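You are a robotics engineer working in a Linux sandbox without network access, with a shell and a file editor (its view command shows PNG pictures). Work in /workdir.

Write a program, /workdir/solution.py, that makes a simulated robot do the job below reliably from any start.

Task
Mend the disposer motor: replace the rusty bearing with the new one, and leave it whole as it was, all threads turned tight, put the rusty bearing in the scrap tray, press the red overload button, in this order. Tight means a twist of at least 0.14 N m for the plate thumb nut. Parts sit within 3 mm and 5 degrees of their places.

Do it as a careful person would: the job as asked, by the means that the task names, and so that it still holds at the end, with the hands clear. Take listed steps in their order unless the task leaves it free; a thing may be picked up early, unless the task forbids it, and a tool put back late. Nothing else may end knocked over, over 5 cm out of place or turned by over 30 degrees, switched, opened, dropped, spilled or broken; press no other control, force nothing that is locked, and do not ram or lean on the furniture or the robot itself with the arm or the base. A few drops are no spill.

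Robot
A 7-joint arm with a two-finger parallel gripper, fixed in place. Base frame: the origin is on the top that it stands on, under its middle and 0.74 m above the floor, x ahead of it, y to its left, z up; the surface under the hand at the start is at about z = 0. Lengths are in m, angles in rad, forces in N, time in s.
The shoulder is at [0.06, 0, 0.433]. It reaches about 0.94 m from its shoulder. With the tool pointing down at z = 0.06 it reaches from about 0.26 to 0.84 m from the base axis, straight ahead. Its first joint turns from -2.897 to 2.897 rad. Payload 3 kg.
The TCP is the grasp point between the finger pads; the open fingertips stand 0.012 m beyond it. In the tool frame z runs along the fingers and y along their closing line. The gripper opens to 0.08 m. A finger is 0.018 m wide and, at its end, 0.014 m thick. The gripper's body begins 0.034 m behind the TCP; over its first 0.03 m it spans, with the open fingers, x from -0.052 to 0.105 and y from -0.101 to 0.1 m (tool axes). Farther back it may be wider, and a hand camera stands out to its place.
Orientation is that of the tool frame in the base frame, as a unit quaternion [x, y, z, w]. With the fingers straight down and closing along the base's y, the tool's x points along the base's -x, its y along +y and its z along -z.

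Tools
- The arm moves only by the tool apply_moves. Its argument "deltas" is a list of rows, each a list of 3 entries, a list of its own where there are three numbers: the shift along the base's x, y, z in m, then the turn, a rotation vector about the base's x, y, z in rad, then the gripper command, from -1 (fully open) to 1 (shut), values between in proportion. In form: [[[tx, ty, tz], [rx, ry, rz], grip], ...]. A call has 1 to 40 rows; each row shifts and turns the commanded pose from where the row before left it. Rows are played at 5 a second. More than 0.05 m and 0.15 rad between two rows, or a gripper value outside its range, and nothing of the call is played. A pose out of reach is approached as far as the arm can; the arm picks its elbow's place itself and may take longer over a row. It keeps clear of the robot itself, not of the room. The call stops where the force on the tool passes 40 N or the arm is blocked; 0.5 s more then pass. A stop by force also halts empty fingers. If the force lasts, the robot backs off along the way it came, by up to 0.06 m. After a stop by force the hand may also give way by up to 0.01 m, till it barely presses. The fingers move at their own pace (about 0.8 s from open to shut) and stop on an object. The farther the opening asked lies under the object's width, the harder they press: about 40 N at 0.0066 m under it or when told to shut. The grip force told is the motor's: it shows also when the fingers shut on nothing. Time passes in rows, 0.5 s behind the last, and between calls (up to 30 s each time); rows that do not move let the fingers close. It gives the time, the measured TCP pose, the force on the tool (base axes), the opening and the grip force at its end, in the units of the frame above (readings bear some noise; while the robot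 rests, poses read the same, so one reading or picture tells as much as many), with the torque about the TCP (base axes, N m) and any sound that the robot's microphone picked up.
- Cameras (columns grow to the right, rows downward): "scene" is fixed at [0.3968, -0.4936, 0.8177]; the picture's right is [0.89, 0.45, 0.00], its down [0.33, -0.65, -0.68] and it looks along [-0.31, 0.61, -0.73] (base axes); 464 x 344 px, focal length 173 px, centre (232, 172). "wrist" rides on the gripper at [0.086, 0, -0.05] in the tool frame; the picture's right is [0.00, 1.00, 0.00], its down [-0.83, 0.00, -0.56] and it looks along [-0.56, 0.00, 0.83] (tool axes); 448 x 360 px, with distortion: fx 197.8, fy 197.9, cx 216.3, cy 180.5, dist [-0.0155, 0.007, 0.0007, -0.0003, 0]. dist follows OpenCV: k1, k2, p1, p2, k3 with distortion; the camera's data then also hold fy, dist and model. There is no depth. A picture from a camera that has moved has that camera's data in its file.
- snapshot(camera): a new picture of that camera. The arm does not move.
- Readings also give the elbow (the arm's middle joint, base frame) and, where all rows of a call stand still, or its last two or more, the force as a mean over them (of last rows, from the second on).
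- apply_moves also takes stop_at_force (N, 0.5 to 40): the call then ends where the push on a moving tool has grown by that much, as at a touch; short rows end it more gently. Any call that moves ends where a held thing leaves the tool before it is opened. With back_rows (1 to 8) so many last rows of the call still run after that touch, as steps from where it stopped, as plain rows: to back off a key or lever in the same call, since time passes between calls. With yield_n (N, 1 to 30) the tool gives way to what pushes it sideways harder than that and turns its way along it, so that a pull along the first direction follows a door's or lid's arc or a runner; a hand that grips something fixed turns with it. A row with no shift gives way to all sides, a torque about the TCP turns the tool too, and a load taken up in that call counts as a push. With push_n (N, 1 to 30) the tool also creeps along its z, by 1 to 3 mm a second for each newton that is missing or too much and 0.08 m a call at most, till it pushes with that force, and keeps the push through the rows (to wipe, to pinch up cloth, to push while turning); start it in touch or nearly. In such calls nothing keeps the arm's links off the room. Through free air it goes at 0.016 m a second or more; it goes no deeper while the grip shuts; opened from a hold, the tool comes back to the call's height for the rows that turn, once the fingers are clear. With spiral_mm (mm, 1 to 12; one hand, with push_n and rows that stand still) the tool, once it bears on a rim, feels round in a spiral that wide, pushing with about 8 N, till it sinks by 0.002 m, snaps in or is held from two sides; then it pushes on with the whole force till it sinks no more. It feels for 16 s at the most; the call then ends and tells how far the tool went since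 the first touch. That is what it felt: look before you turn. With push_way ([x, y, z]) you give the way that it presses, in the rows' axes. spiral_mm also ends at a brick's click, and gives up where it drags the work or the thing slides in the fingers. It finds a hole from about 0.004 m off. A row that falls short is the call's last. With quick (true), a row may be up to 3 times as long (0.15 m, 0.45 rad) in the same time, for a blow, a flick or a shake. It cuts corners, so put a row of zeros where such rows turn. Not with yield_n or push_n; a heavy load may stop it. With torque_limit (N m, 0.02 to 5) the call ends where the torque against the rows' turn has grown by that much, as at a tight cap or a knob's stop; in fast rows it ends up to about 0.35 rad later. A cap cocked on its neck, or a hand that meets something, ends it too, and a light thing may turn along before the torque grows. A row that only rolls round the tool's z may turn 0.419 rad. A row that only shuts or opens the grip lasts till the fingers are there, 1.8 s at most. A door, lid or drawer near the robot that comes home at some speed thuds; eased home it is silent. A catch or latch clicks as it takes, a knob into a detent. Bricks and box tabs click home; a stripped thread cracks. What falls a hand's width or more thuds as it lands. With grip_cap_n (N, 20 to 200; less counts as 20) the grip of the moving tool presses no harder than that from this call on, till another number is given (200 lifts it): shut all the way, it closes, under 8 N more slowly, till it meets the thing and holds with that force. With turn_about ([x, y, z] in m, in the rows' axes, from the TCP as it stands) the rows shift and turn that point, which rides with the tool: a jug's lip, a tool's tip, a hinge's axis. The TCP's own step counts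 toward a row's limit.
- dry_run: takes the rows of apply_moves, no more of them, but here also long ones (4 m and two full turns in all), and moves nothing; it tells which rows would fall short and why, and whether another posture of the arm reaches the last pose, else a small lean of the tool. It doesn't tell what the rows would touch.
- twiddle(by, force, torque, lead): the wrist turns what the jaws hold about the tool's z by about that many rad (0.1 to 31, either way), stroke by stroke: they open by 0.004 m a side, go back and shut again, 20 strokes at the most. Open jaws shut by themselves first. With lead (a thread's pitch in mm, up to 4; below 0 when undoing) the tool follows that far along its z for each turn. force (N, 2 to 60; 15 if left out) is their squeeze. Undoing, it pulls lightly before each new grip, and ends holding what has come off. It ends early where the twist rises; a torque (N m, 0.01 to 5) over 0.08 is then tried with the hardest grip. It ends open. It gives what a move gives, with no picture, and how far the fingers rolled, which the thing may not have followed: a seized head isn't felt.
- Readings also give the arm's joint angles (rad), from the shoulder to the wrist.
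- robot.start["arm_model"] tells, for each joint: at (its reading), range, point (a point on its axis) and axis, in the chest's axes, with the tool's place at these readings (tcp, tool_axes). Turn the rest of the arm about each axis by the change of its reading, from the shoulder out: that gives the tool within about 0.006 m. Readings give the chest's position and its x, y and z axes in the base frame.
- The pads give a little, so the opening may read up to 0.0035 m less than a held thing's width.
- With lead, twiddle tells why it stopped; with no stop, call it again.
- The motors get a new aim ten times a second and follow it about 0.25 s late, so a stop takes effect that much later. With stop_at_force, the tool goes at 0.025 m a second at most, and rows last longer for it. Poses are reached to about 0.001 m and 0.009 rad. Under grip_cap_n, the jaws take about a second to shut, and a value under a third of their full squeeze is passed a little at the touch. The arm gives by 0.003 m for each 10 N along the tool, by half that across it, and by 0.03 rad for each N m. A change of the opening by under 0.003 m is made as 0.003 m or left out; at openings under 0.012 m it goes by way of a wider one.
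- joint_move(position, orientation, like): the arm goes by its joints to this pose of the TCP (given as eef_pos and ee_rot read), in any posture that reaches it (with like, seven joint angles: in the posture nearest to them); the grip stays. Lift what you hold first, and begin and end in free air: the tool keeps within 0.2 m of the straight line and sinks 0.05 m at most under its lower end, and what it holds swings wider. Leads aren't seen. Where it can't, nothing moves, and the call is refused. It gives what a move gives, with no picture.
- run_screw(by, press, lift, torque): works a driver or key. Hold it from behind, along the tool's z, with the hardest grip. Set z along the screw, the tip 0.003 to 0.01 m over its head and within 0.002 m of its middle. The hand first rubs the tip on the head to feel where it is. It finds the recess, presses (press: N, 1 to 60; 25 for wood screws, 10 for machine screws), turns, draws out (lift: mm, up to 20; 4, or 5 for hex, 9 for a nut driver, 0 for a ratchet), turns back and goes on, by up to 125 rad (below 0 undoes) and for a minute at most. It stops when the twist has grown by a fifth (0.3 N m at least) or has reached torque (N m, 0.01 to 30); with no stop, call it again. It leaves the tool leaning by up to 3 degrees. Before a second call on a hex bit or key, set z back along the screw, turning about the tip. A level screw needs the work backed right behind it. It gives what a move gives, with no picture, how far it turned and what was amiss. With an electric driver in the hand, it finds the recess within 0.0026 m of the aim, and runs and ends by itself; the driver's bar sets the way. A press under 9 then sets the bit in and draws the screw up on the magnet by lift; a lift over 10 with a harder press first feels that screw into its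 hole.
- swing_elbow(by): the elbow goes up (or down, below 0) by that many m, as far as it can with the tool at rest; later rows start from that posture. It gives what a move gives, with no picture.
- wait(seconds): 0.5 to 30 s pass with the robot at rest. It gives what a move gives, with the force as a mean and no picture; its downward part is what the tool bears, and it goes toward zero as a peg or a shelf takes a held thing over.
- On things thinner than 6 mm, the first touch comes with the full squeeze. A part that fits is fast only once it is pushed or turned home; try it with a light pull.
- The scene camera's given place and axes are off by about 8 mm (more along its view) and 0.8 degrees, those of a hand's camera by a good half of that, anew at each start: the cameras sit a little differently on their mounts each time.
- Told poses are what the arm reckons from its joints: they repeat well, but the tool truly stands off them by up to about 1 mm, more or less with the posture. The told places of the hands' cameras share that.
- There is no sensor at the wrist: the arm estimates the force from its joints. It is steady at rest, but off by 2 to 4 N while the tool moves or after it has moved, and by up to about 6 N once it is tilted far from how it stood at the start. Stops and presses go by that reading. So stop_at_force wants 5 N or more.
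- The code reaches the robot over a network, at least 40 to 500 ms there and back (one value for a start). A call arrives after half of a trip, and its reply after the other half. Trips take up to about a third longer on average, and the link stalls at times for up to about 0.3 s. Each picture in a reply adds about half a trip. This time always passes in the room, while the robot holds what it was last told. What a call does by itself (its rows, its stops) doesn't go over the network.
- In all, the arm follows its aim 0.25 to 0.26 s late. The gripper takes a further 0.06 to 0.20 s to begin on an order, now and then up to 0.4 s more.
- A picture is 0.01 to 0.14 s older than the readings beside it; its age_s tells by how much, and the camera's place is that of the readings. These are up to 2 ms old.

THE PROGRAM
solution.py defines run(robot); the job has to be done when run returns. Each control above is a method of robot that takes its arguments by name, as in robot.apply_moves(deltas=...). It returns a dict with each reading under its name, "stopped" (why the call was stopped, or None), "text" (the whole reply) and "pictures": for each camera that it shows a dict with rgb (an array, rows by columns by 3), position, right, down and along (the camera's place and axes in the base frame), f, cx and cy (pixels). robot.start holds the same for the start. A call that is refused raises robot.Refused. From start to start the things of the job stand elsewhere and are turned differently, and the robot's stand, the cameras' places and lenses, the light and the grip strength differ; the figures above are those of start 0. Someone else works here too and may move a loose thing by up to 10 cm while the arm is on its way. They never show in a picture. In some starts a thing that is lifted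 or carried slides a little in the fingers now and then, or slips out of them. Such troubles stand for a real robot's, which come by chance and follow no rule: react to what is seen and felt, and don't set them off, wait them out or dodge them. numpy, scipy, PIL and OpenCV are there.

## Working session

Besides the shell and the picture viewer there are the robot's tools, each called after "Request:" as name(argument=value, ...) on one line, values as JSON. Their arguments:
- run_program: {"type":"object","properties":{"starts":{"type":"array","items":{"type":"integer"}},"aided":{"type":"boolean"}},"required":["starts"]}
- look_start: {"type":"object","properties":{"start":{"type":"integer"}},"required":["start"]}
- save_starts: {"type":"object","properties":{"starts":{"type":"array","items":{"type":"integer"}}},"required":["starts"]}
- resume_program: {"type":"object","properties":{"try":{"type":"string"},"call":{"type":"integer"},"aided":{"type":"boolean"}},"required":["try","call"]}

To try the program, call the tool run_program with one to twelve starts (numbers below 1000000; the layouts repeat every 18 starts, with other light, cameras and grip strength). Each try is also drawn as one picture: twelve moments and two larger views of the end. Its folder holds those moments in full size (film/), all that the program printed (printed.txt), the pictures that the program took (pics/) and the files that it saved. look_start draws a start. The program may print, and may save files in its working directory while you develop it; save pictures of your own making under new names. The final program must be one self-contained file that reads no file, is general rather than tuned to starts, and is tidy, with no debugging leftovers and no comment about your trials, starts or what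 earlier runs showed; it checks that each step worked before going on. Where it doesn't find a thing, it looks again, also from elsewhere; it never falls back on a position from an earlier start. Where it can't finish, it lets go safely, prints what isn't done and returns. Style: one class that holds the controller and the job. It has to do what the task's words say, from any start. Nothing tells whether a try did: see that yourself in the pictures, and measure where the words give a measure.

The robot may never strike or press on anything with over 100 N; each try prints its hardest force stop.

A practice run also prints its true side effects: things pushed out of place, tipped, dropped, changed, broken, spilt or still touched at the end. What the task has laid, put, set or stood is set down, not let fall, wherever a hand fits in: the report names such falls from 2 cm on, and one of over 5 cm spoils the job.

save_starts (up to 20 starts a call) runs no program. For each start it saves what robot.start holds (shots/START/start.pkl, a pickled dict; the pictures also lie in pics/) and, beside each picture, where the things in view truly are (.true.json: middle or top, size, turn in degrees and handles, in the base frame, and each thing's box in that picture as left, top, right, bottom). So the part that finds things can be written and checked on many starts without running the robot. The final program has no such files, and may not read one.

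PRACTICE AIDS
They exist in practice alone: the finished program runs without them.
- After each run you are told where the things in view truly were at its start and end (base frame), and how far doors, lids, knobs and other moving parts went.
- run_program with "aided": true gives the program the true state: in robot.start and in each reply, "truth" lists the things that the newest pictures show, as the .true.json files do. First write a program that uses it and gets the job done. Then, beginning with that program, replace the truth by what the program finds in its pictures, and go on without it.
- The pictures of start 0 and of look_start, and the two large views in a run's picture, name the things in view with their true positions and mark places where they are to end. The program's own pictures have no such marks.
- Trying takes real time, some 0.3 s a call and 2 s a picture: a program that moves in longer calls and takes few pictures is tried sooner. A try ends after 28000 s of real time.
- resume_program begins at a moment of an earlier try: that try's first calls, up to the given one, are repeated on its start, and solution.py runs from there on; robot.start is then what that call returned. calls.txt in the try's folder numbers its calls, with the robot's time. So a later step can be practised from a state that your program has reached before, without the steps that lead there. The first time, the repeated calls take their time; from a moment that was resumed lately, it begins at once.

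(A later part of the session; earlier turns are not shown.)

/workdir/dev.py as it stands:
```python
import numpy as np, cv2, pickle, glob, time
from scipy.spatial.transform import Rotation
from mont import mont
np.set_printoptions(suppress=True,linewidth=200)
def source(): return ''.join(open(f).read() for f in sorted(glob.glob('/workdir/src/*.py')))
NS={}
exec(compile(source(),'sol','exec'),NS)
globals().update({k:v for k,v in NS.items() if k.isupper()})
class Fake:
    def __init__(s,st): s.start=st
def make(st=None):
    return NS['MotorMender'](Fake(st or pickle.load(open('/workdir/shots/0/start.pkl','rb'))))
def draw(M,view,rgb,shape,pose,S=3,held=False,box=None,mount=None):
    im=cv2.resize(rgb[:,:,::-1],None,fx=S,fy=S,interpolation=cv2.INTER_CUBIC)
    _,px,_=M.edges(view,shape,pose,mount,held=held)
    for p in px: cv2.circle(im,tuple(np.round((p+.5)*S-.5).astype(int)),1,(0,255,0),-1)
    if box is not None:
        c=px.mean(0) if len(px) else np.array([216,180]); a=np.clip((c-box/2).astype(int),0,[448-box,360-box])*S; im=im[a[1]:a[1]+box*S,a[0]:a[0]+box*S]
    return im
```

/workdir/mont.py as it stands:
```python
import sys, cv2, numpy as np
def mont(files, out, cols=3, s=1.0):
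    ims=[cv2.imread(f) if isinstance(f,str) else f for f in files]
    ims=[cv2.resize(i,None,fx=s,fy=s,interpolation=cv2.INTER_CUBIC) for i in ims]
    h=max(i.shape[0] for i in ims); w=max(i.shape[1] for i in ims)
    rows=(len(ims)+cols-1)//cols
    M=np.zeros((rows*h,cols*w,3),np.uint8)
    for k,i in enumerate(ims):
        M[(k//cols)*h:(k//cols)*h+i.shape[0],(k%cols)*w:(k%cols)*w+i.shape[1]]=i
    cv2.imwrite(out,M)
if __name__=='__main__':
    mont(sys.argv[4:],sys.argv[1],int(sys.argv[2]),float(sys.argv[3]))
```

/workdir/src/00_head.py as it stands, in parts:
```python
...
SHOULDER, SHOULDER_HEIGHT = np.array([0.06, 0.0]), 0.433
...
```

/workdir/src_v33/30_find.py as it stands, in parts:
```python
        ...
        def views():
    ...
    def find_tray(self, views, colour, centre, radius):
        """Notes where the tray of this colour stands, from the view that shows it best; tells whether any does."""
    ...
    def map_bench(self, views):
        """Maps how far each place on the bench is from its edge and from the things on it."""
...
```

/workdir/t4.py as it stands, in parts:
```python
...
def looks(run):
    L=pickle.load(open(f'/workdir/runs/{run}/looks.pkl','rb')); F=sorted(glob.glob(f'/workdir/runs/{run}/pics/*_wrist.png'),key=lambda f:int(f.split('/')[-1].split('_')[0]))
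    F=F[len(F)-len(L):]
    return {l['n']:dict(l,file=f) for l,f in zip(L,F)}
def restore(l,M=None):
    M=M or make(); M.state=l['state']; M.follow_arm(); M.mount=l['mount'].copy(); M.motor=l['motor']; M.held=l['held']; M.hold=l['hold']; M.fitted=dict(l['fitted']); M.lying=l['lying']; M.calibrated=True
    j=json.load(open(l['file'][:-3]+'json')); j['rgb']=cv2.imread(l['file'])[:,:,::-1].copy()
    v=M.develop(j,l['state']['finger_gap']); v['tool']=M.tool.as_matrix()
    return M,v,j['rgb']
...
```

```bash
cd /workdir && for s in 54 58 55 63 68; do echo == $s; grep -n "R flip" runs/036_start$s/log.txt | head -1; awk '/R flip/{c++} c==1' runs/036_start$s/log.txt | grep -v "dry\|fit\|sightings" | head -16 | sed -E 's/ tz=[^ ]*//; s/t=[0-9]+ //' | cut -c1-200; grep -m1 -o '"motor[^]]*]' runs/036_start$s/log.txt; done; python3 - <<'E'
import pickle
for s in (54,58,55,63,68,56):
    L=pickle.load(open(f'/workdir/runs/036_start{s}/looks.pkl','rb')); print(s,L[-1]['motor'].round(3), L[12]['lying'][-1]['pose'].round(3))
E
```

```text
== 54
123:R flip
R flip
#97 apply n=3  p=[0.5221 -0.0255 0.2151] f=[0.6,-1.4,0.8] gap=0.0353 j=[-0.4,0.2,0.4,2.5,-0.2,0.5,-0.7]
#100 apply n=8  p=[0.5235 -0.0233 0.2153] f=[0.3,0.3,-1.1] gap=0.0353 j=[-0.2,0.5,0.2,1.9,-0.4,1.5,-0.1]
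#102 apply n=7  p=[0.5239 -0.0237 0.0368] f=[-0.3,0.2,0.0] gap=0.0353 j=[-0.1,0.9,0.2,1.8,-0.4,1.3,-0.1]
< go_down [0.5240 -0.0240 0.0170 0.4000 0.8000]
#103 apply n=8 {'stop_at_force': 8} p=[0.5242 -0.0235 0.0172] f=[-1.4,-0.2,0.3] gap=0.0353 j=[-0.1,1.0,0.2,1.7,-0.4,1.2,-0.1]
#104 apply n=4  p=[0.5241 -0.0235 0.0171] f=[-1.6,-0.2,0.0] gap=0.0208 j=[-0.1,1.0,0.2,1.7,-0.4,1.2,-0.0]
#105 apply n=14  p=[0.5234 -0.0242 0.0182] f=[-0.1,-0.3,-1.1] gap=0.0208 j=[0.6,1.1,-0.5,1.7,0.3,1.2,-0.5] the forearm leant on something, up to 16 N stopped in row 1: the arm was blocked (forearm on 
#106 apply n=3  p=[0.5233 -0.0241 0.0181] f=[-0.2,-0.3,-1.1] gap=0.0347 j=[0.6,1.1,-0.5,1.7,0.3,1.2,-0.5] the forearm leant on something, up to 5 N
#107 apply n=9  p=[0.5237 -0.0247 0.2143] f=[0.8,-0.2,-0.1] gap=0.0347 j=[0.7,0.7,-0.8,1.9,0.1,1.4,-0.5]
> search {name:near nut,pose:[0.5218 -0.0249 0.0000 2.8565 0.0000 0.0000],lost:True,misses:(([0.5218 -0.0249 0.0060],0.4089))}
 #108 apply n=3  p=[0.5237 -0.0247 0.2141] f=[0.8,-0.1,0.0] gap=0.0799 j=[0.7,0.7,-0.8,1.9,0.1,1.4,-0.5]
 #109 apply n=4  p=[0.5220 0.0282 0.2498] f=[1.7,-0.6,0.0] gap=0.0799 j=[0.8,0.5,-0.8,2.1,0.3,1.3,-0.2]
 #110 snap ('disposer motor', [0.482, 0.182, 0.083], -43.0) ('new bearing', [0.244, 0.137, 0.01], -11.0) ('otor end plate', [0.482, 0.182, 0.16], -43.0) ('late thumb nut', [0.521, -0.025, 0.006], -172
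 #111 apply n=4  p=[0.6088 0.0162 0.2496] f=[-0.2,-0.4,-1.6] gap=0.0799 j=[0.6,0.7,-0.7,1.7,0.4,1.5,-0.3]
 #112 snap ('disposer motor', [0.482, 0.182, 0.083], -43.0) ('new bearing', [0.244, 0.137, 0.01], -11.0) ('otor end plate', [0.482, 0.182, 0.16], -43.0) ('late thumb nut', [0.521, -0.025, 0.006], -172
== 58
129:R flip
R flip
#101 apply n=3  p=[0.3364 0.2695 0.2153] f=[-1.5,-1.6,0.2] gap=0.0351 j=[0.8,-0.0,-0.1,2.8,-0.0,0.4,-0.8]
#104 apply n=8  p=[0.3369 0.2714 0.2157] f=[-0.5,2.4,1.4] gap=0.0351 j=[0.9,0.4,-0.0,2.2,-0.2,1.3,-0.2]
#106 apply n=7  p=[0.3367 0.2715 0.0373] f=[-1.7,-1.5,1.1] gap=0.0351 j=[0.9,0.8,-0.0,2.1,-0.2,1.0,-0.1]
< go_down [0.3366 0.2719 0.0170 1.2000 0.8000]
#107 apply n=8 {'stop_at_force': 8} p=[0.3366 0.2720 0.0166] f=[-1.4,0.4,1.5] gap=0.0351 j=[0.9,0.9,-0.0,2.0,-0.2,1.0,-0.1]
#108 apply n=4  p=[0.3366 0.2720 0.0165] f=[-1.6,0.5,1.4] gap=0.0208 j=[0.9,0.9,-0.0,2.0,-0.2,1.0,-0.1]
#109 apply n=14  p=[0.3377 0.2716 0.0172] f=[-0.9,1.8,0.8] gap=0.0208 j=[1.2,0.9,-0.3,2.0,0.1,1.0,-0.3] the forearm leant on something, up to 20 N stopped in row 1: the arm was blocked (forearm on som
#110 apply n=3  p=[0.3377 0.2715 0.0171] f=[-0.9,1.7,0.9] gap=0.0348 j=[1.2,0.9,-0.3,2.0,0.1,1.0,-0.3]
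#111 apply n=9  p=[0.3365 0.2710 0.2147] f=[-2.5,0.6,1.3] gap=0.0348 j=[1.3,0.4,-0.4,2.2,-0.1,1.3,-0.3]
> search {name:near nut,pose:[0.3358 0.2697 0.0000 -1.7190 0.0000 0.0000],lost:True,misses:(([0.3358 0.2697 0.0060],1.201))}
 #112 apply n=3  p=[0.3365 0.2710 0.2146] f=[-2.6,0.4,1.3] gap=0.0798 j=[1.3,0.4,-0.4,2.2,-0.1,1.3,-0.3]
 #113 apply n=4  p=[0.2969 0.3107 0.2902] f=[0.1,0.1,0.6] gap=0.0798 j=[1.3,0.1,-0.4,2.3,0.0,1.3,-0.0]
 #114 snap ('disposer motor', [0.183, 0.42, 0.083], 59.0) ('new bearing', [-0.057, 0.262, 0.01], 17.0) ('otor end plate', [0.183, 0.42, 0.16], 59.0) ('late thumb nut', [0.336, 0.269, 0.006], -16.0) ('
 #115 apply n=4  p=[0.3608 0.3696 0.2894] f=[-0.7,-0.6,0.6] gap=0.0798 j=[1.3,0.3,-0.5,2.0,0.1,1.4,-0.1]
 #116 snap ('disposer motor', [0.183, 0.42, 0.083], 59.0) ('new bearing', [-0.057, 0.262, 0.01], 17.0) ('otor end plate', [0.183, 0.42, 0.16], 59.0) ('late thumb nut', [0.336, 0.269, 0.006], -16.0) ('
== 55
122:R flip
R flip
#96 apply n=3  p=[0.5394 -0.1295 0.2152] f=[1.1,0.9,0.4] gap=0.035 j=[-0.4,0.2,0.1,2.4,-0.1,0.5,-1.2]
#99 apply n=8  p=[0.5425 -0.1277 0.2152] f=[-0.6,-0.6,-1.1] gap=0.035 j=[-0.1,0.5,-0.0,1.9,-0.5,1.4,-0.4]
#101 apply n=7  p=[0.5426 -0.1281 0.0369] f=[-0.5,0.3,0.0] gap=0.035 j=[-0.1,0.9,-0.0,1.8,-0.5,1.2,-0.3]
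< go_down [0.5428 -0.1272 0.0170 0.6000 0.8000]
#102 apply n=8 {'stop_at_force': 8} p=[0.5427 -0.1283 0.0169] f=[0.2,0.1,-0.4] gap=0.035 j=[-0.1,1.0,-0.1,1.7,-0.5,1.1,-0.3]
#103 apply n=4  p=[0.5427 -0.1283 0.0169] f=[0.3,0.0,-0.3] gap=0.0205 j=[-0.1,1.0,-0.1,1.7,-0.5,1.1,-0.3]
#104 apply n=14  p=[0.5328 -0.1353 0.0254] f=[0.4,0.0,0.1] gap=0.0203 j=[-1.0,1.0,0.4,2.3,-0.6,-0.3,-0.7]
#105 apply n=10 {'stop_at_force': 7} p=[0.5327 -0.1351 0.0172] f=[1.1,0.1,1.7] gap=0.0203 j=[-1.0,1.0,0.4,2.3,-0.6,-0.3,-0.7] stopped in row 5: the force on the tool changed by as much as was asked; t
#106 apply n=3  p=[0.5327 -0.1351 0.0172] f=[1.2,0.0,0.5] gap=0.0293 j=[-1.0,1.0,0.4,2.3,-0.6,-0.3,-0.7]
#107 apply n=12  p=[0.5427 -0.1269 0.0273] f=[-0.4,1.4,-0.5] gap=0.0293 j=[-0.0,1.0,-0.1,1.7,-0.4,1.1,-0.4]
#108 apply n=3 {'stop_at_force': 8} p=[0.5428 -0.1267 0.0219] f=[-0.3,0.9,-0.9] gap=0.0293 j=[-0.0,1.0,-0.1,1.7,-0.4,1.1,-0.4]
#109 apply n=4  p=[0.5428 -0.1267 0.0219] f=[-0.3,0.9,-0.9] gap=0.0208 j=[-0.0,1.0,-0.1,1.7,-0.4,1.1,-0.4]
#110 apply n=14  p=[0.5326 -0.1340 0.0260] f=[-0.5,0.0,-0.7] gap=0.0208 j=[-1.0,1.0,0.4,2.3,-0.6,-0.3,-0.8]
#111 apply n=10 {'stop_at_force': 7} p=[0.5329 -0.1336 0.0177] f=[0.0,-0.8,0.5] gap=0.0208 j=[-1.0,1.0,0.4,2.3,-0.6,-0.3,-0.8] stopped in row 5: the force on the tool changed by as much as was asked; 
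#112 apply n=3  p=[0.5329 -0.1336 0.0177] f=[-0.1,-1.0,-0.4] gap=0.0288 j=[-1.0,1.0,0.4,2.3,-0.6,-0.3,-0.8]
== 63
123:R flip
R flip
#97 apply n=3  p=[0.3948 -0.3575 0.2148] f=[0.6,-0.5,-0.1] gap=0.0357 j=[-0.7,0.2,-0.1,2.4,0.1,0.5,-1.0]
#100 apply n=7  p=[0.3962 -0.3577 0.2151] f=[0.6,-1.3,-2.5] gap=0.0357 j=[-0.4,0.5,-0.2,1.9,-0.3,1.3,-0.5]
#102 apply n=7  p=[0.3967 -0.3575 0.0365] f=[0.8,0.0,-1.9] gap=0.0357 j=[-0.5,1.0,-0.2,1.8,-0.3,1.1,-0.4]
< go_down [0.3963 -0.3584 0.0170 0.0000 0.8000]
#103 apply n=8 {'stop_at_force': 8} p=[0.3969 -0.3577 0.0164] f=[1.7,-0.5,-1.2] gap=0.0357 j=[-0.5,1.0,-0.2,1.7,-0.3,1.1,-0.4]
#104 apply n=4  p=[0.3968 -0.3577 0.0163] f=[2.1,-0.7,-1.5] gap=0.021 j=[-0.5,1.0,-0.2,1.7,-0.3,1.1,-0.4]
#105 apply n=14  p=[0.3849 -0.3583 0.0247] f=[-0.2,-0.7,0.9] gap=0.021 j=[-1.6,1.0,0.4,2.4,-0.4,-0.3,-0.9]
#106 apply n=10 {'stop_at_force': 7} p=[0.3846 -0.3577 0.0175] f=[-0.6,-1.1,1.5] gap=0.021 j=[-1.5,1.0,0.4,2.3,-0.4,-0.3,-0.9] stopped in row 5: the force on the tool changed by as much as was asked; 
#107 apply n=3  p=[0.3846 -0.3577 0.0175] f=[-0.3,-0.9,0.5] gap=0.029 j=[-1.5,1.0,0.4,2.3,-0.4,-0.3,-0.9]
#108 apply n=12  p=[0.3967 -0.3589 0.0277] f=[1.7,0.1,-1.5] gap=0.029 j=[-0.4,1.0,-0.2,1.8,-0.3,1.1,-0.4]
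#109 apply n=3 {'stop_at_force': 8} p=[0.3964 -0.3589 0.0219] f=[0.8,-0.5,-1.0] gap=0.029 j=[-0.4,1.0,-0.2,1.8,-0.3,1.1,-0.4]
#110 apply n=4  p=[0.3964 -0.3589 0.0219] f=[0.7,-0.4,-0.6] gap=0.0206 j=[-0.4,1.0,-0.2,1.8,-0.3,1.1,-0.4]
#111 apply n=14  p=[0.3845 -0.3592 0.0261] f=[0.0,-0.5,1.2] gap=0.0206 j=[-1.6,1.0,0.5,2.4,-0.4,-0.3,-1.0]
#112 apply n=10 {'stop_at_force': 7} p=[0.3848 -0.3585 0.0166] f=[-1.8,-2.2,1.3] gap=0.0206 j=[-1.6,1.0,0.4,2.4,-0.4,-0.3,-1.0] stopped in row 6: the force on the tool changed by as much as was asked;
#113 apply n=3  p=[0.3848 -0.3585 0.0166] f=[-1.6,-2.4,1.0] gap=0.0298 j=[-1.6,1.0,0.4,2.4,-0.4,-0.3,-1.0]
== 68
135:R flip
R flip
#104 apply n=3  p=[0.6770 0.0510 0.2149] f=[0.5,0.2,-0.6] gap=0.0355 j=[-0.1,0.5,0.1,2.0,-0.1,0.7,-0.9]
#107 apply n=7  p=[0.6790 0.0533 0.2155] f=[1.5,-1.0,0.1] gap=0.0355 j=[0.3,0.9,-0.1,1.3,-0.5,1.6,-0.6]
#109 apply n=7  p=[0.6788 0.0532 0.0377] f=[0.0,-0.2,0.7] gap=0.0355 j=[0.3,1.3,-0.1,1.1,-0.5,1.4,-0.5]
< go_down [0.6781 0.0533 0.0170 1.0000 0.8000]
#110 apply n=8 {'stop_at_force': 8} p=[0.6788 0.0536 0.0166] f=[-0.4,0.1,0.7] gap=0.0355 j=[0.3,1.3,-0.1,1.1,-0.5,1.4,-0.5]
#111 apply n=4  p=[0.6788 0.0536 0.0166] f=[-0.3,0.1,0.6] gap=0.0204 j=[0.3,1.3,-0.1,1.1,-0.5,1.4,-0.5]
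#112 apply n=14  p=[0.6717 0.0429 0.0247] f=[0.4,-0.5,-1.1] gap=0.0204 j=[-0.6,1.1,0.6,1.9,-0.3,0.1,-1.1]
#113 apply n=10 {'stop_at_force': 7} p=[0.6725 0.0435 0.0173] f=[1.3,-0.3,-0.5] gap=0.0204 j=[-0.6,1.1,0.6,1.9,-0.3,0.1,-1.1] stopped in row 5: the force on the tool changed by as much as was asked; t
#114 apply n=3  p=[0.6717 0.0433 0.0172] f=[0.6,0.1,-0.5] gap=0.0293 j=[-0.6,1.1,0.6,1.9,-0.3,0.1,-1.1]
#115 apply n=12  p=[0.6774 0.0543 0.0272] f=[0.2,-0.7,-0.8] gap=0.0293 j=[0.3,1.3,-0.1,1.1,-0.4,1.4,-0.5]
#116 apply n=3 {'stop_at_force': 8} p=[0.6776 0.0536 0.0211] f=[0.6,-0.6,-1.4] gap=0.0293 j=[0.3,1.3,-0.1,1.1,-0.4,1.4,-0.5]
#117 apply n=4  p=[0.6777 0.0536 0.0212] f=[1.0,-0.7,-1.1] gap=0.0209 j=[0.3,1.3,-0.1,1.1,-0.4,1.4,-0.5]
#118 apply n=14  p=[0.6711 0.0434 0.0259] f=[0.3,0.9,-1.2] gap=0.0209 j=[-0.6,1.1,0.6,1.9,-0.3,0.0,-1.1]
#119 apply n=10 {'stop_at_force': 7} p=[0.6710 0.0437 0.0162] f=[1.4,1.2,0.2] gap=0.0209 j=[-0.6,1.1,0.6,1.9,-0.3,0.0,-1.1] stopped in row 6: the force on the tool changed by as much as was asked; the
#120 apply n=3  p=[0.6710 0.0437 0.0162] f=[1.3,0.9,-0.2] gap=0.0288 j=[-0.6,1.1,0.6,1.9,-0.3,0.0,-1.1]
54 [ 0.483  0.182 -0.    -0.742  0.     0.   ] [ 0.522 -0.025  0.     2.856  0.     0.   ]
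58 [0.184 0.421 0.    1.033 0.    0.   ] [ 0.336  0.27   0.    -1.719  0.     0.   ]
55 [ 0.46   0.063  0.    -0.103  0.     0.   ] [ 0.54  -0.129  0.     0.     0.     0.   ]
63 [ 0.411 -0.142 -0.    -1.114  0.     0.   ] [ 0.393 -0.359  0.     0.     0.     0.   ]
68 [ 0.517  0.196 -0.     0.33   0.     0.   ] [0.188 0.18  0.004 0.    0.    0.   ]
56 [ 0.273  0.494 -0.     0.953  0.     0.   ] [0.432 0.358 0.012 0.    0.    0.   ]
```

```bash
cd /workdir && cat t4.py && grep -l map_bench t*.py && cat $(grep -l map_bench t*.py | tail -1) && ls runs | grep -E "^03[345]" | tr '\n' ' '
```

```text
from dev import *
import json,sys
def looks(run):
    L=pickle.load(open(f'/workdir/runs/{run}/looks.pkl','rb')); F=sorted(glob.glob(f'/workdir/runs/{run}/pics/*_wrist.png'),key=lambda f:int(f.split('/')[-1].split('_')[0]))
    F=F[len(F)-len(L):]
    return {l['n']:dict(l,file=f) for l,f in zip(L,F)}
def restore(l,M=None):
    M=M or make(); M.state=l['state']; M.follow_arm(); M.mount=l['mount'].copy(); M.motor=l['motor']; M.held=l['held']; M.hold=l['hold']; M.fitted=dict(l['fitted']); M.lying=l['lying']; M.calibrated=True
    j=json.load(open(l['file'][:-3]+'json')); j['rgb']=cv2.imread(l['file'])[:,:,::-1].copy()
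    v=M.develop(j,l['state']['finger_gap']); v['tool']=M.tool.as_matrix()
    return M,v,j['rgb']
if __name__=='__main__':
  for run in ('011_start2','011_start3','011_start10','011_start17'):
    L=looks(run); ns=[n for n in L if not L[n]['mount'].any()]
    M,v,_=restore(L[ns[0]]); M.calibrated=False; sh=M.motor_shape()
    p=M.sightings(v,sh,M.motor,.15)[0][1]; o=[]
    for n in ns[3:8]:
        M,v,_=restore(L[n]); M.calibrated=False; M.mount[2]+=p[2]
        s=M.sightings(v,sh,M.motor,.13,count=2); o.append((round(s[0][0],2),round(s[0][1][2]*1000,1),round(s[0][1][3],3)) if s else None)
    print(run,p.round(4),o)
t3.py
t37.py
t6.py
from t4 import *
def bench(run):
    L=looks(run); ns=sorted(L); cal=[n for n in ns if L[n]['lying']][0]
    M,_,_=restore(L[cal]); views=[]
    for n in ns[:3]:
        _,v,_=restore(L[n]); views.append(v)
    M.tray=None
    for v in views: M.tray=M.find_tray(v,M.motor,.5) or M.tray
    M.lying=[i for i in L[cal]['lying'] if i['name']=='new bearing']
    M.map_bench(views); return M,L
def show(M,spots=()):
    B=M.bench; n=int(np.sqrt(len(B['room'])))
    im=np.stack([np.clip(B['room']/.1,0,1),np.clip(B['elbow room']/.11,0,1)**6*.6,(B['inside']<0)*1.],-1).reshape(n,n,3)
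    im=cv2.resize((im*255).astype(np.uint8),None,fx=4,fy=4,interpolation=cv2.INTER_NEAREST)
    P=lambda p:tuple(((np.array(p[:2])-B['points'][0])/.002).astype(int).tolist())
    cv2.circle(im,P(M.motor),40,(255,255,255),1); cv2.circle(im,P(SHOULDER),150,(255,255,255),1)
    for i in M.lying: cv2.circle(im,P(i['pose']),40 if i['name']=='plate' else 7,(0,255,255),1)
    for s in spots: cv2.circle(im,P(s),3,(0,0,0),-1)
    return im[::-1]
if __name__=='__main__':
    M,L=bench('018_start10'); l=L[max(L)]; M.lying=l['lying']; M.fitted=l['fitted']; M.held=l['held']; M.hold=l['hold']
    s=M.free_spots('collar'); print(s,[(i['name'],i['pose'][:2]) for i in M.lying])
    mont([show(M,s)]+[L[n]['file'] for n in sorted(L)[:3]],'/tmp/a.png',2,1)
033_start54 033_start55 033_start56 033_start57 033_start58 033_start59 033_start60 033_start61 033_start62 033_start63 033_start64 033_start65 034_start56 034_start57 034_start58 034_start59 034_start60 034_start64 034_start65 034_start66 034_start67 034_start68 034_start69 034_start70 035_start58 035_start66 035_start67 035_start68 035_start69 035_start70 035_start71 035_start72 035_start74 035_start77 035_start78 035_start83 
```

```bash
cd /workdir && cat > t44.py <<'E'
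from t4 import *
def bench(run):
    L=looks(run); ns=sorted(L); cal=[n for n in ns if L[n]['lying']][0]
    M,_,_=restore(L[cal]); views=[]
    for n in ns[:3]:
        _,v,_=restore(L[n]); views.append(v)
    M.trays={}
    M.find_tray(views,'red',M.motor,.5)
    M.lying=[i for i in L[cal]['lying'] if i['name']=='new bearing']
    M.map_bench(views); return M,L
RUNS=['033_start%d'%s for s in range(54,66)]+['035_start%d'%s for s in range(66,72)]
if __name__=='__main__':
    out={}
    for r in RUNS:
        M,L=bench(r)
        l=max(L.values(),key=lambda l:len(l['lying']))
        out[r]=dict(bench=M.bench,motor=M.motor,trays=M.trays,lying=l['lying'])
    pickle.dump(out,open('benches.pkl','wb'))
E
cat dev.py | head -30; python3 t44.py && cat > t45.py <<'E'
from dev import *
B=pickle.load(open('benches.pkl','rb')); ims=[]
for r,b in B.items():
    m=b['bench']; n=int(np.sqrt(len(m['room']))); p=m['points']
    reach=np.linalg.norm(p-SHOULDER,axis=1); away=np.linalg.norm(p-b['motor'][:2],axis=1)
    room=np.minimum(m['room'],m['inside']-.005)
    ok=(room>.05)&(reach>.42)&(reach<.7)&(away>.28)
    im=np.stack([np.clip(room/.1,0,1)*.6,np.clip(m['head room']/.25,0,1)*.6,ok*1.],-1).reshape(n,n,3)
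    im=cv2.resize((im*255).astype(np.uint8),None,fx=2,fy=2,interpolation=cv2.INTER_NEAREST)
    P=lambda q:tuple(((np.array(q[:2])-p[0])/.004).astype(int).tolist())
    cv2.circle(im,P(b['motor']),20,(255,255,255),1); cv2.circle(im,P(SHOULDER),75,(255,255,255),1)
    for i in b['lying']: cv2.circle(im,P(i['pose']),20 if i['name']=='plate' else 4,(0,255,255),1)
    ims.append(im[::-1][20:-20,20:-20])
    print(r,ok.sum(),'best head room %.2f'%(m['head room'][ok].max() if ok.any() else 0),'max away',away[(room>.05)&(reach>.42)&(reach<.7)].max().round(2))
cv2.imwrite('/tmp/a.png',np.vstack([np.hstack(ims[k:k+6]) for k in (0,6,12)]))
E
python3 t45.py
```

```text
import numpy as np, cv2, pickle, glob, time
from scipy.spatial.transform import Rotation
from mont import mont
np.set_printoptions(suppress=True,linewidth=200)
def source(): return ''.join(open(f).read() for f in sorted(glob.glob('/workdir/src/*.py')))
NS={}
exec(compile(source(),'sol','exec'),NS)
globals().update({k:v for k,v in NS.items() if k.isupper()})
class Fake:
    def __init__(s,st): s.start=st
def make(st=None):
    return NS['MotorMender'](Fake(st or pickle.load(open('/workdir/shots/0/start.pkl','rb'))))
def draw(M,view,rgb,shape,pose,S=3,held=False,box=None,mount=None):
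    im=cv2.resize(rgb[:,:,::-1],None,fx=S,fy=S,interpolation=cv2.INTER_CUBIC)
    _,px,_=M.edges(view,shape,pose,mount,held=held)
    for p in px: cv2.circle(im,tuple(np.round((p+.5)*S-.5).astype(int)),1,(0,255,0),-1)
    if box is not None:
        c=px.mean(0) if len(px) else np.array([216,180]); a=np.clip((c-box/2).astype(int),0,[448-box,360-box])*S; im=im[a[1]:a[1]+box*S,a[0]:a[0]+box*S]
    return im
033_start54 156 best head room 0.43 max away 0.37
033_start55 101 best head room 0.43 max away 0.36
033_start56 8 best head room 0.43 max away 0.3
033_start57 288 best head room 0.44 max away 0.4
033_start58 172 best head room 0.43 max away 0.38
033_start59 33 best head room 0.41 max away 0.31
033_start60 229 best head room 0.45 max away 0.39
033_start61 588 best head room 0.47 max away 0.66
033_start62 329 best head room 0.50 max away 0.67
033_start63 305 best head room 0.23 max away 0.43
033_start64 356 best head room 0.44 max away 0.44
033_start65 318 best head room 0.29 max away 0.58
035_start66 156 best head room 0.43 max away 0.37
035_start67 188 best head room 0.44 max away 0.4
035_start68 117 best head room 0.42 max away 0.35
035_start69 3 best head room 0.38 max away 0.29
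035_start70 225 best head room 0.42 max away 0.4
035_start71 121 best head room 0.46 max away 0.35
```

View /tmp/a.png

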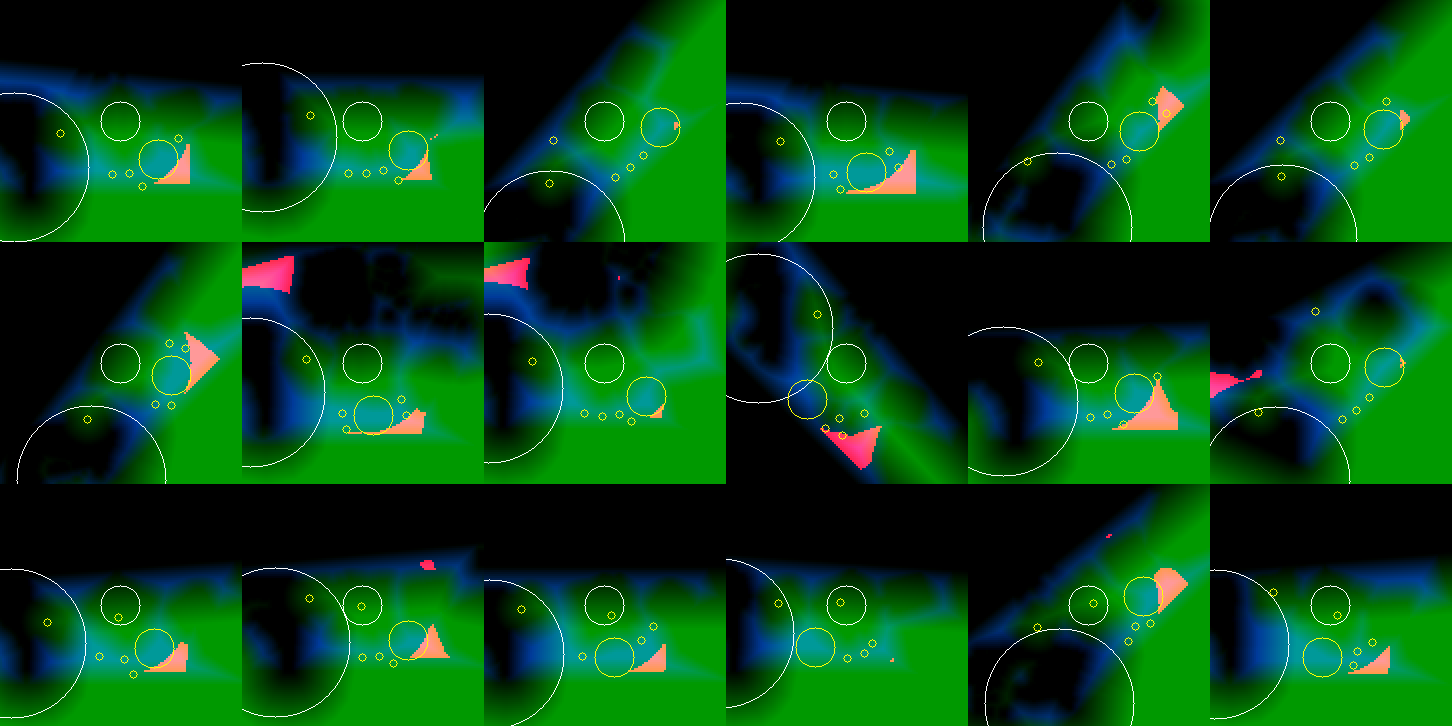

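```bash
cd /workdir && cat ed.py && grep -n "shape\[\|shape.get\|keep" src/*.py && sed -n 1,60p src/35_lost.py
```

```text
def sub(f,*pairs):
    s=open(f).read()
    for a,b in pairs:
        assert s.count(a)==1,(f,a,s.count(a))
        s=s.replace(a,b)
    open(f,'w').write(s)
def method(f,name,new):
    """replace a whole method (up to the next def/decorator/section line at class level)"""
    import re
    s=open(f).read()
    m=re.search(r'(    @\w+\n)?    def %s\('%name,s); assert m,(f,name)
    n=re.search(r'\n(    def |    @|    # ---|def )',s[m.end():])
    end=m.end()+n.start()+1 if n else len(s)
    s=s[:m.start()]+(new.strip('\n')+'\n\n' if new.strip() else '')+('\n' if n and n.group(1)=='def ' else '')+s[end:]
    open(f,'w').write(s)
src/20_vision.py:11:            rgb = rgb / np.median(grey / grey.mean(1, keepdims=True), axis=0).astype(np.float32)
src/20_vision.py:49:        rows, cols = view["lab"].shape[:2]
src/20_vision.py:67:        return values.reshape(-1, *image.shape[2:])[:count].reshape(pixels.shape[:-1] + image.shape[2:])
src/20_vision.py:84:        for x, y, z, radius in shape["circles"]:
src/20_vision.py:89:        for x0, x1, y0, y1, z in shape.get("boxes", ()):
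src/20_vision.py:112:        for x, y, low, high, radius in shape["solids"]:
src/20_vision.py:120:        normals = along[:, ::-1] * (1, -1) / (np.linalg.norm(along, axis=1, keepdims=True) + 1e-12)
src/20_vision.py:176:        unknown = np.zeros(basis.shape[1])
src/30_find.py:12:        circles = [c for c in shape["circles"] if c[:2] == (0, 0)]
src/30_find.py:29:        if not shape.get("keyed"):
src/30_find.py:30:            spot = shape["spots"][0]
src/30_find.py:41:        x, y, z, radius, colour = shape["spots"][0]
src/30_find.py:49:        *_, z, radius = shape["circles"][0]
src/30_find.py:67:        points, tangents = self.outline(dict(shape, circles=[c for c in shape["circles"] if c[:2] != (0, 0)]))
src/30_find.py:71:        normals = along[..., ::-1] * (1, -1) / (np.linalg.norm(along, axis=-1, keepdims=True) + 1e-12)
src/30_find.py:77:        keyed = shape.get("keyed", False)
src/30_find.py:105:        shape["boxes"] = list(HOUSING["boxes"])
src/30_find.py:107:            shape["circles"] += OPEN_TOP
src/30_find.py:112:                shape["circles"] += [(c[0] + x, c[1], c[2] + z, c[3]) for c in part["circles"]]
src/30_find.py:113:                shape["boxes"] += [(*b[:4], b[4] + z) for b in part.get("boxes", ())]
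src/30_find.py:114:                shape["solids"] += [(s[0] + x, s[1], s[2] + z, s[3] + z, s[4]) for s in part["solids"]]
src/30_find.py:185:    def check_motor(self, view, keep=False):
src/30_find.py:190:            if not keep or np.linalg.norm((pose - self.motor)[:2]) > 0.0025:
src/35_lost.py:5:        return vectors / (np.linalg.norm(vectors, axis=-1, keepdims=True) + 1e-9)
src/35_lost.py:17:        half = shape["height"] / 2
src/35_lost.py:18:        rings = np.array([c[2:] for c in shape["circles"] if c[:2] == (0, 0)]) - (half, 0)
src/35_lost.py:32:        up = axes * np.sign((axes * sight).sum(1, keepdims=True))
src/35_lost.py:42:        if shape.get("keyed"):
src/35_lost.py:45:            lengthwise = (way * self.unit((way * length[..., None]).sum(1, keepdims=True))).sum(-1)
src/35_lost.py:49:        *_, z, radius, colour = shape["spots"][-1]
src/35_lost.py:80:        radius, half = shape["circles"][0][3], shape["height"] / 2
src/35_lost.py:82:        top = shape["circles"][0][2] - half
src/35_lost.py:89:        if shape.get("keyed"):
src/35_lost.py:113:            if shape.get("keyed"):
src/35_lost.py:117:        tilts = (0, 0.13, 0.3, 0.7) if shape.get("keyed") else (0, 0.5, 1.0, 1.5)
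src/35_lost.py:125:        return [np.vstack(values) for values in zip(*poses, *[self.propped()] * shape.get("keyed", 0))]
src/35_lost.py:150:        coarse, fine = ([self.evidence(view, shape["spots"][-1][4], blur) for view in views] for blur in (1.3, 0.6))
src/35_lost.py:152:        count = 24 if shape.get("keyed") else 12
src/35_lost.py:155:        chance, tilting = np.random.default_rng(0), 0.0024 / shape["circles"][0][3]
src/40_hold.py:38:        yaw = 0.03 * shape.get("keyed", False)
src/40_hold.py:133:        keyed = shape.get("keyed", False)
    # ------------------------------------------------------------------ parts that lie askew

    @staticmethod
    def unit(vectors):
        return vectors / (np.linalg.norm(vectors, axis=-1, keepdims=True) + 1e-9)

    def evidence(self, view, colour, blur):
        """Per pixel: the direction of the edge there as a doubled angle, its strength, and the colour's match."""
        gy, gx = np.gradient(view["lab"], axis=(0, 1))
        energy = (gx * gx + gy * gy).sum(-1) + 2.0 ** 2
        layers = [(gx * gx - gy * gy).sum(-1) / energy, 2 * (gx * gy).sum(-1) / energy, self.tint(view, colour)]
        sight = self.in_sight(view, np.moveaxis(np.indices(energy.shape)[::-1], 0, -1))
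        return cv2.GaussianBlur(np.dstack(layers).astype(np.float32) * sight[..., None], (0, 0), blur)

    def ring_scores(self, view, evidence, shape, centres, axes, count):
        """How well a ring with each of these centres and axes explains the view's edges and colours."""
        half = shape["height"] / 2
        rings = np.array([c[2:] for c in shape["circles"] if c[:2] == (0, 0)]) - (half, 0)
        angle = (np.arange(count) + 0.5) * 2 * np.pi / count
        around = np.column_stack([np.cos(angle), np.sin(angle), 0 * angle])
        points, tangents = [], []
        for z, radius in rings:
            covered = any(abs(r - radius) < 0.001 and above > z + 0.004 for above, r in rings)
            shown = around[: count // 2 if covered else count]
            points += [radius * shown + (0, 0, z)]
            tangents += [np.cross((0, 0, radius), shown) * 2 * np.pi / count]
            if covered:
                points += [np.array([(side * radius, 0, z + k * half / 2) for side in (-1, 1) for k in (1, 3)])]
                tangents += [np.tile((0, 0, half), (4, 1))]
        points, tangents = np.vstack(points), np.vstack(tangents)
        sight = self.unit(self.camera(view)[0] - centres)
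        up = axes * np.sign((axes * sight).sum(1, keepdims=True))
        across = self.unit(np.cross(sight, up))
        frames = np.stack([across, np.cross(up, across), up], 1)
        pixels = self.project(view, centres[:, None] + points @ frames)
        along = self.project(view, centres[:, None] + (points + tangents) @ frames) - pixels
        found = self.sample(evidence, pixels)
        u, v = along[..., 0], along[..., 1]
        length = np.hypot(u, v) + 1e-6
        way = np.stack([v * v - u * u, -2 * u * v], -1) / length[..., None] ** 2
        match = (way * found[..., :2]).sum(-1)
        if shape.get("keyed"):
            edge = 1.15 * match.mean(1)
        else:
            lengthwise = (way * self.unit((way * length[..., None]).sum(1, keepdims=True))).sum(-1)
            sides, ends = ((match * weight).sum(1) / weight.sum(1)
                           for weight in (length * (1 + lengthwise), length * (1 - lengthwise)))
            edge = np.sqrt(np.maximum(sides, 0) * np.maximum(ends, 0))
        *_, z, radius, colour = shape["spots"][-1]
        spot = radius * around + (0, 0, z - half)
        wall = rings[0, 1] * around[1: count // 2 - 1]
        face, wall = (self.sample(evidence, self.project(view, centres[:, None] + p @ frames))[..., 2].mean(1)
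                      for p in (spot, wall))
        facing = (up * sight).sum(1)
        wall = {"blue": 0.5, "steel": face}.get(colour, wall)
        return edge * (0.3 + 0.7 * (facing * face + (1 - facing) * wall))

    def relief(self, points, margin):
        """The height of the known things under the points; a margin widens what stands up."""
        local = (points[..., :2] - self.motor[:2]) @ self.turn(self.motor)[:2, :2]
```

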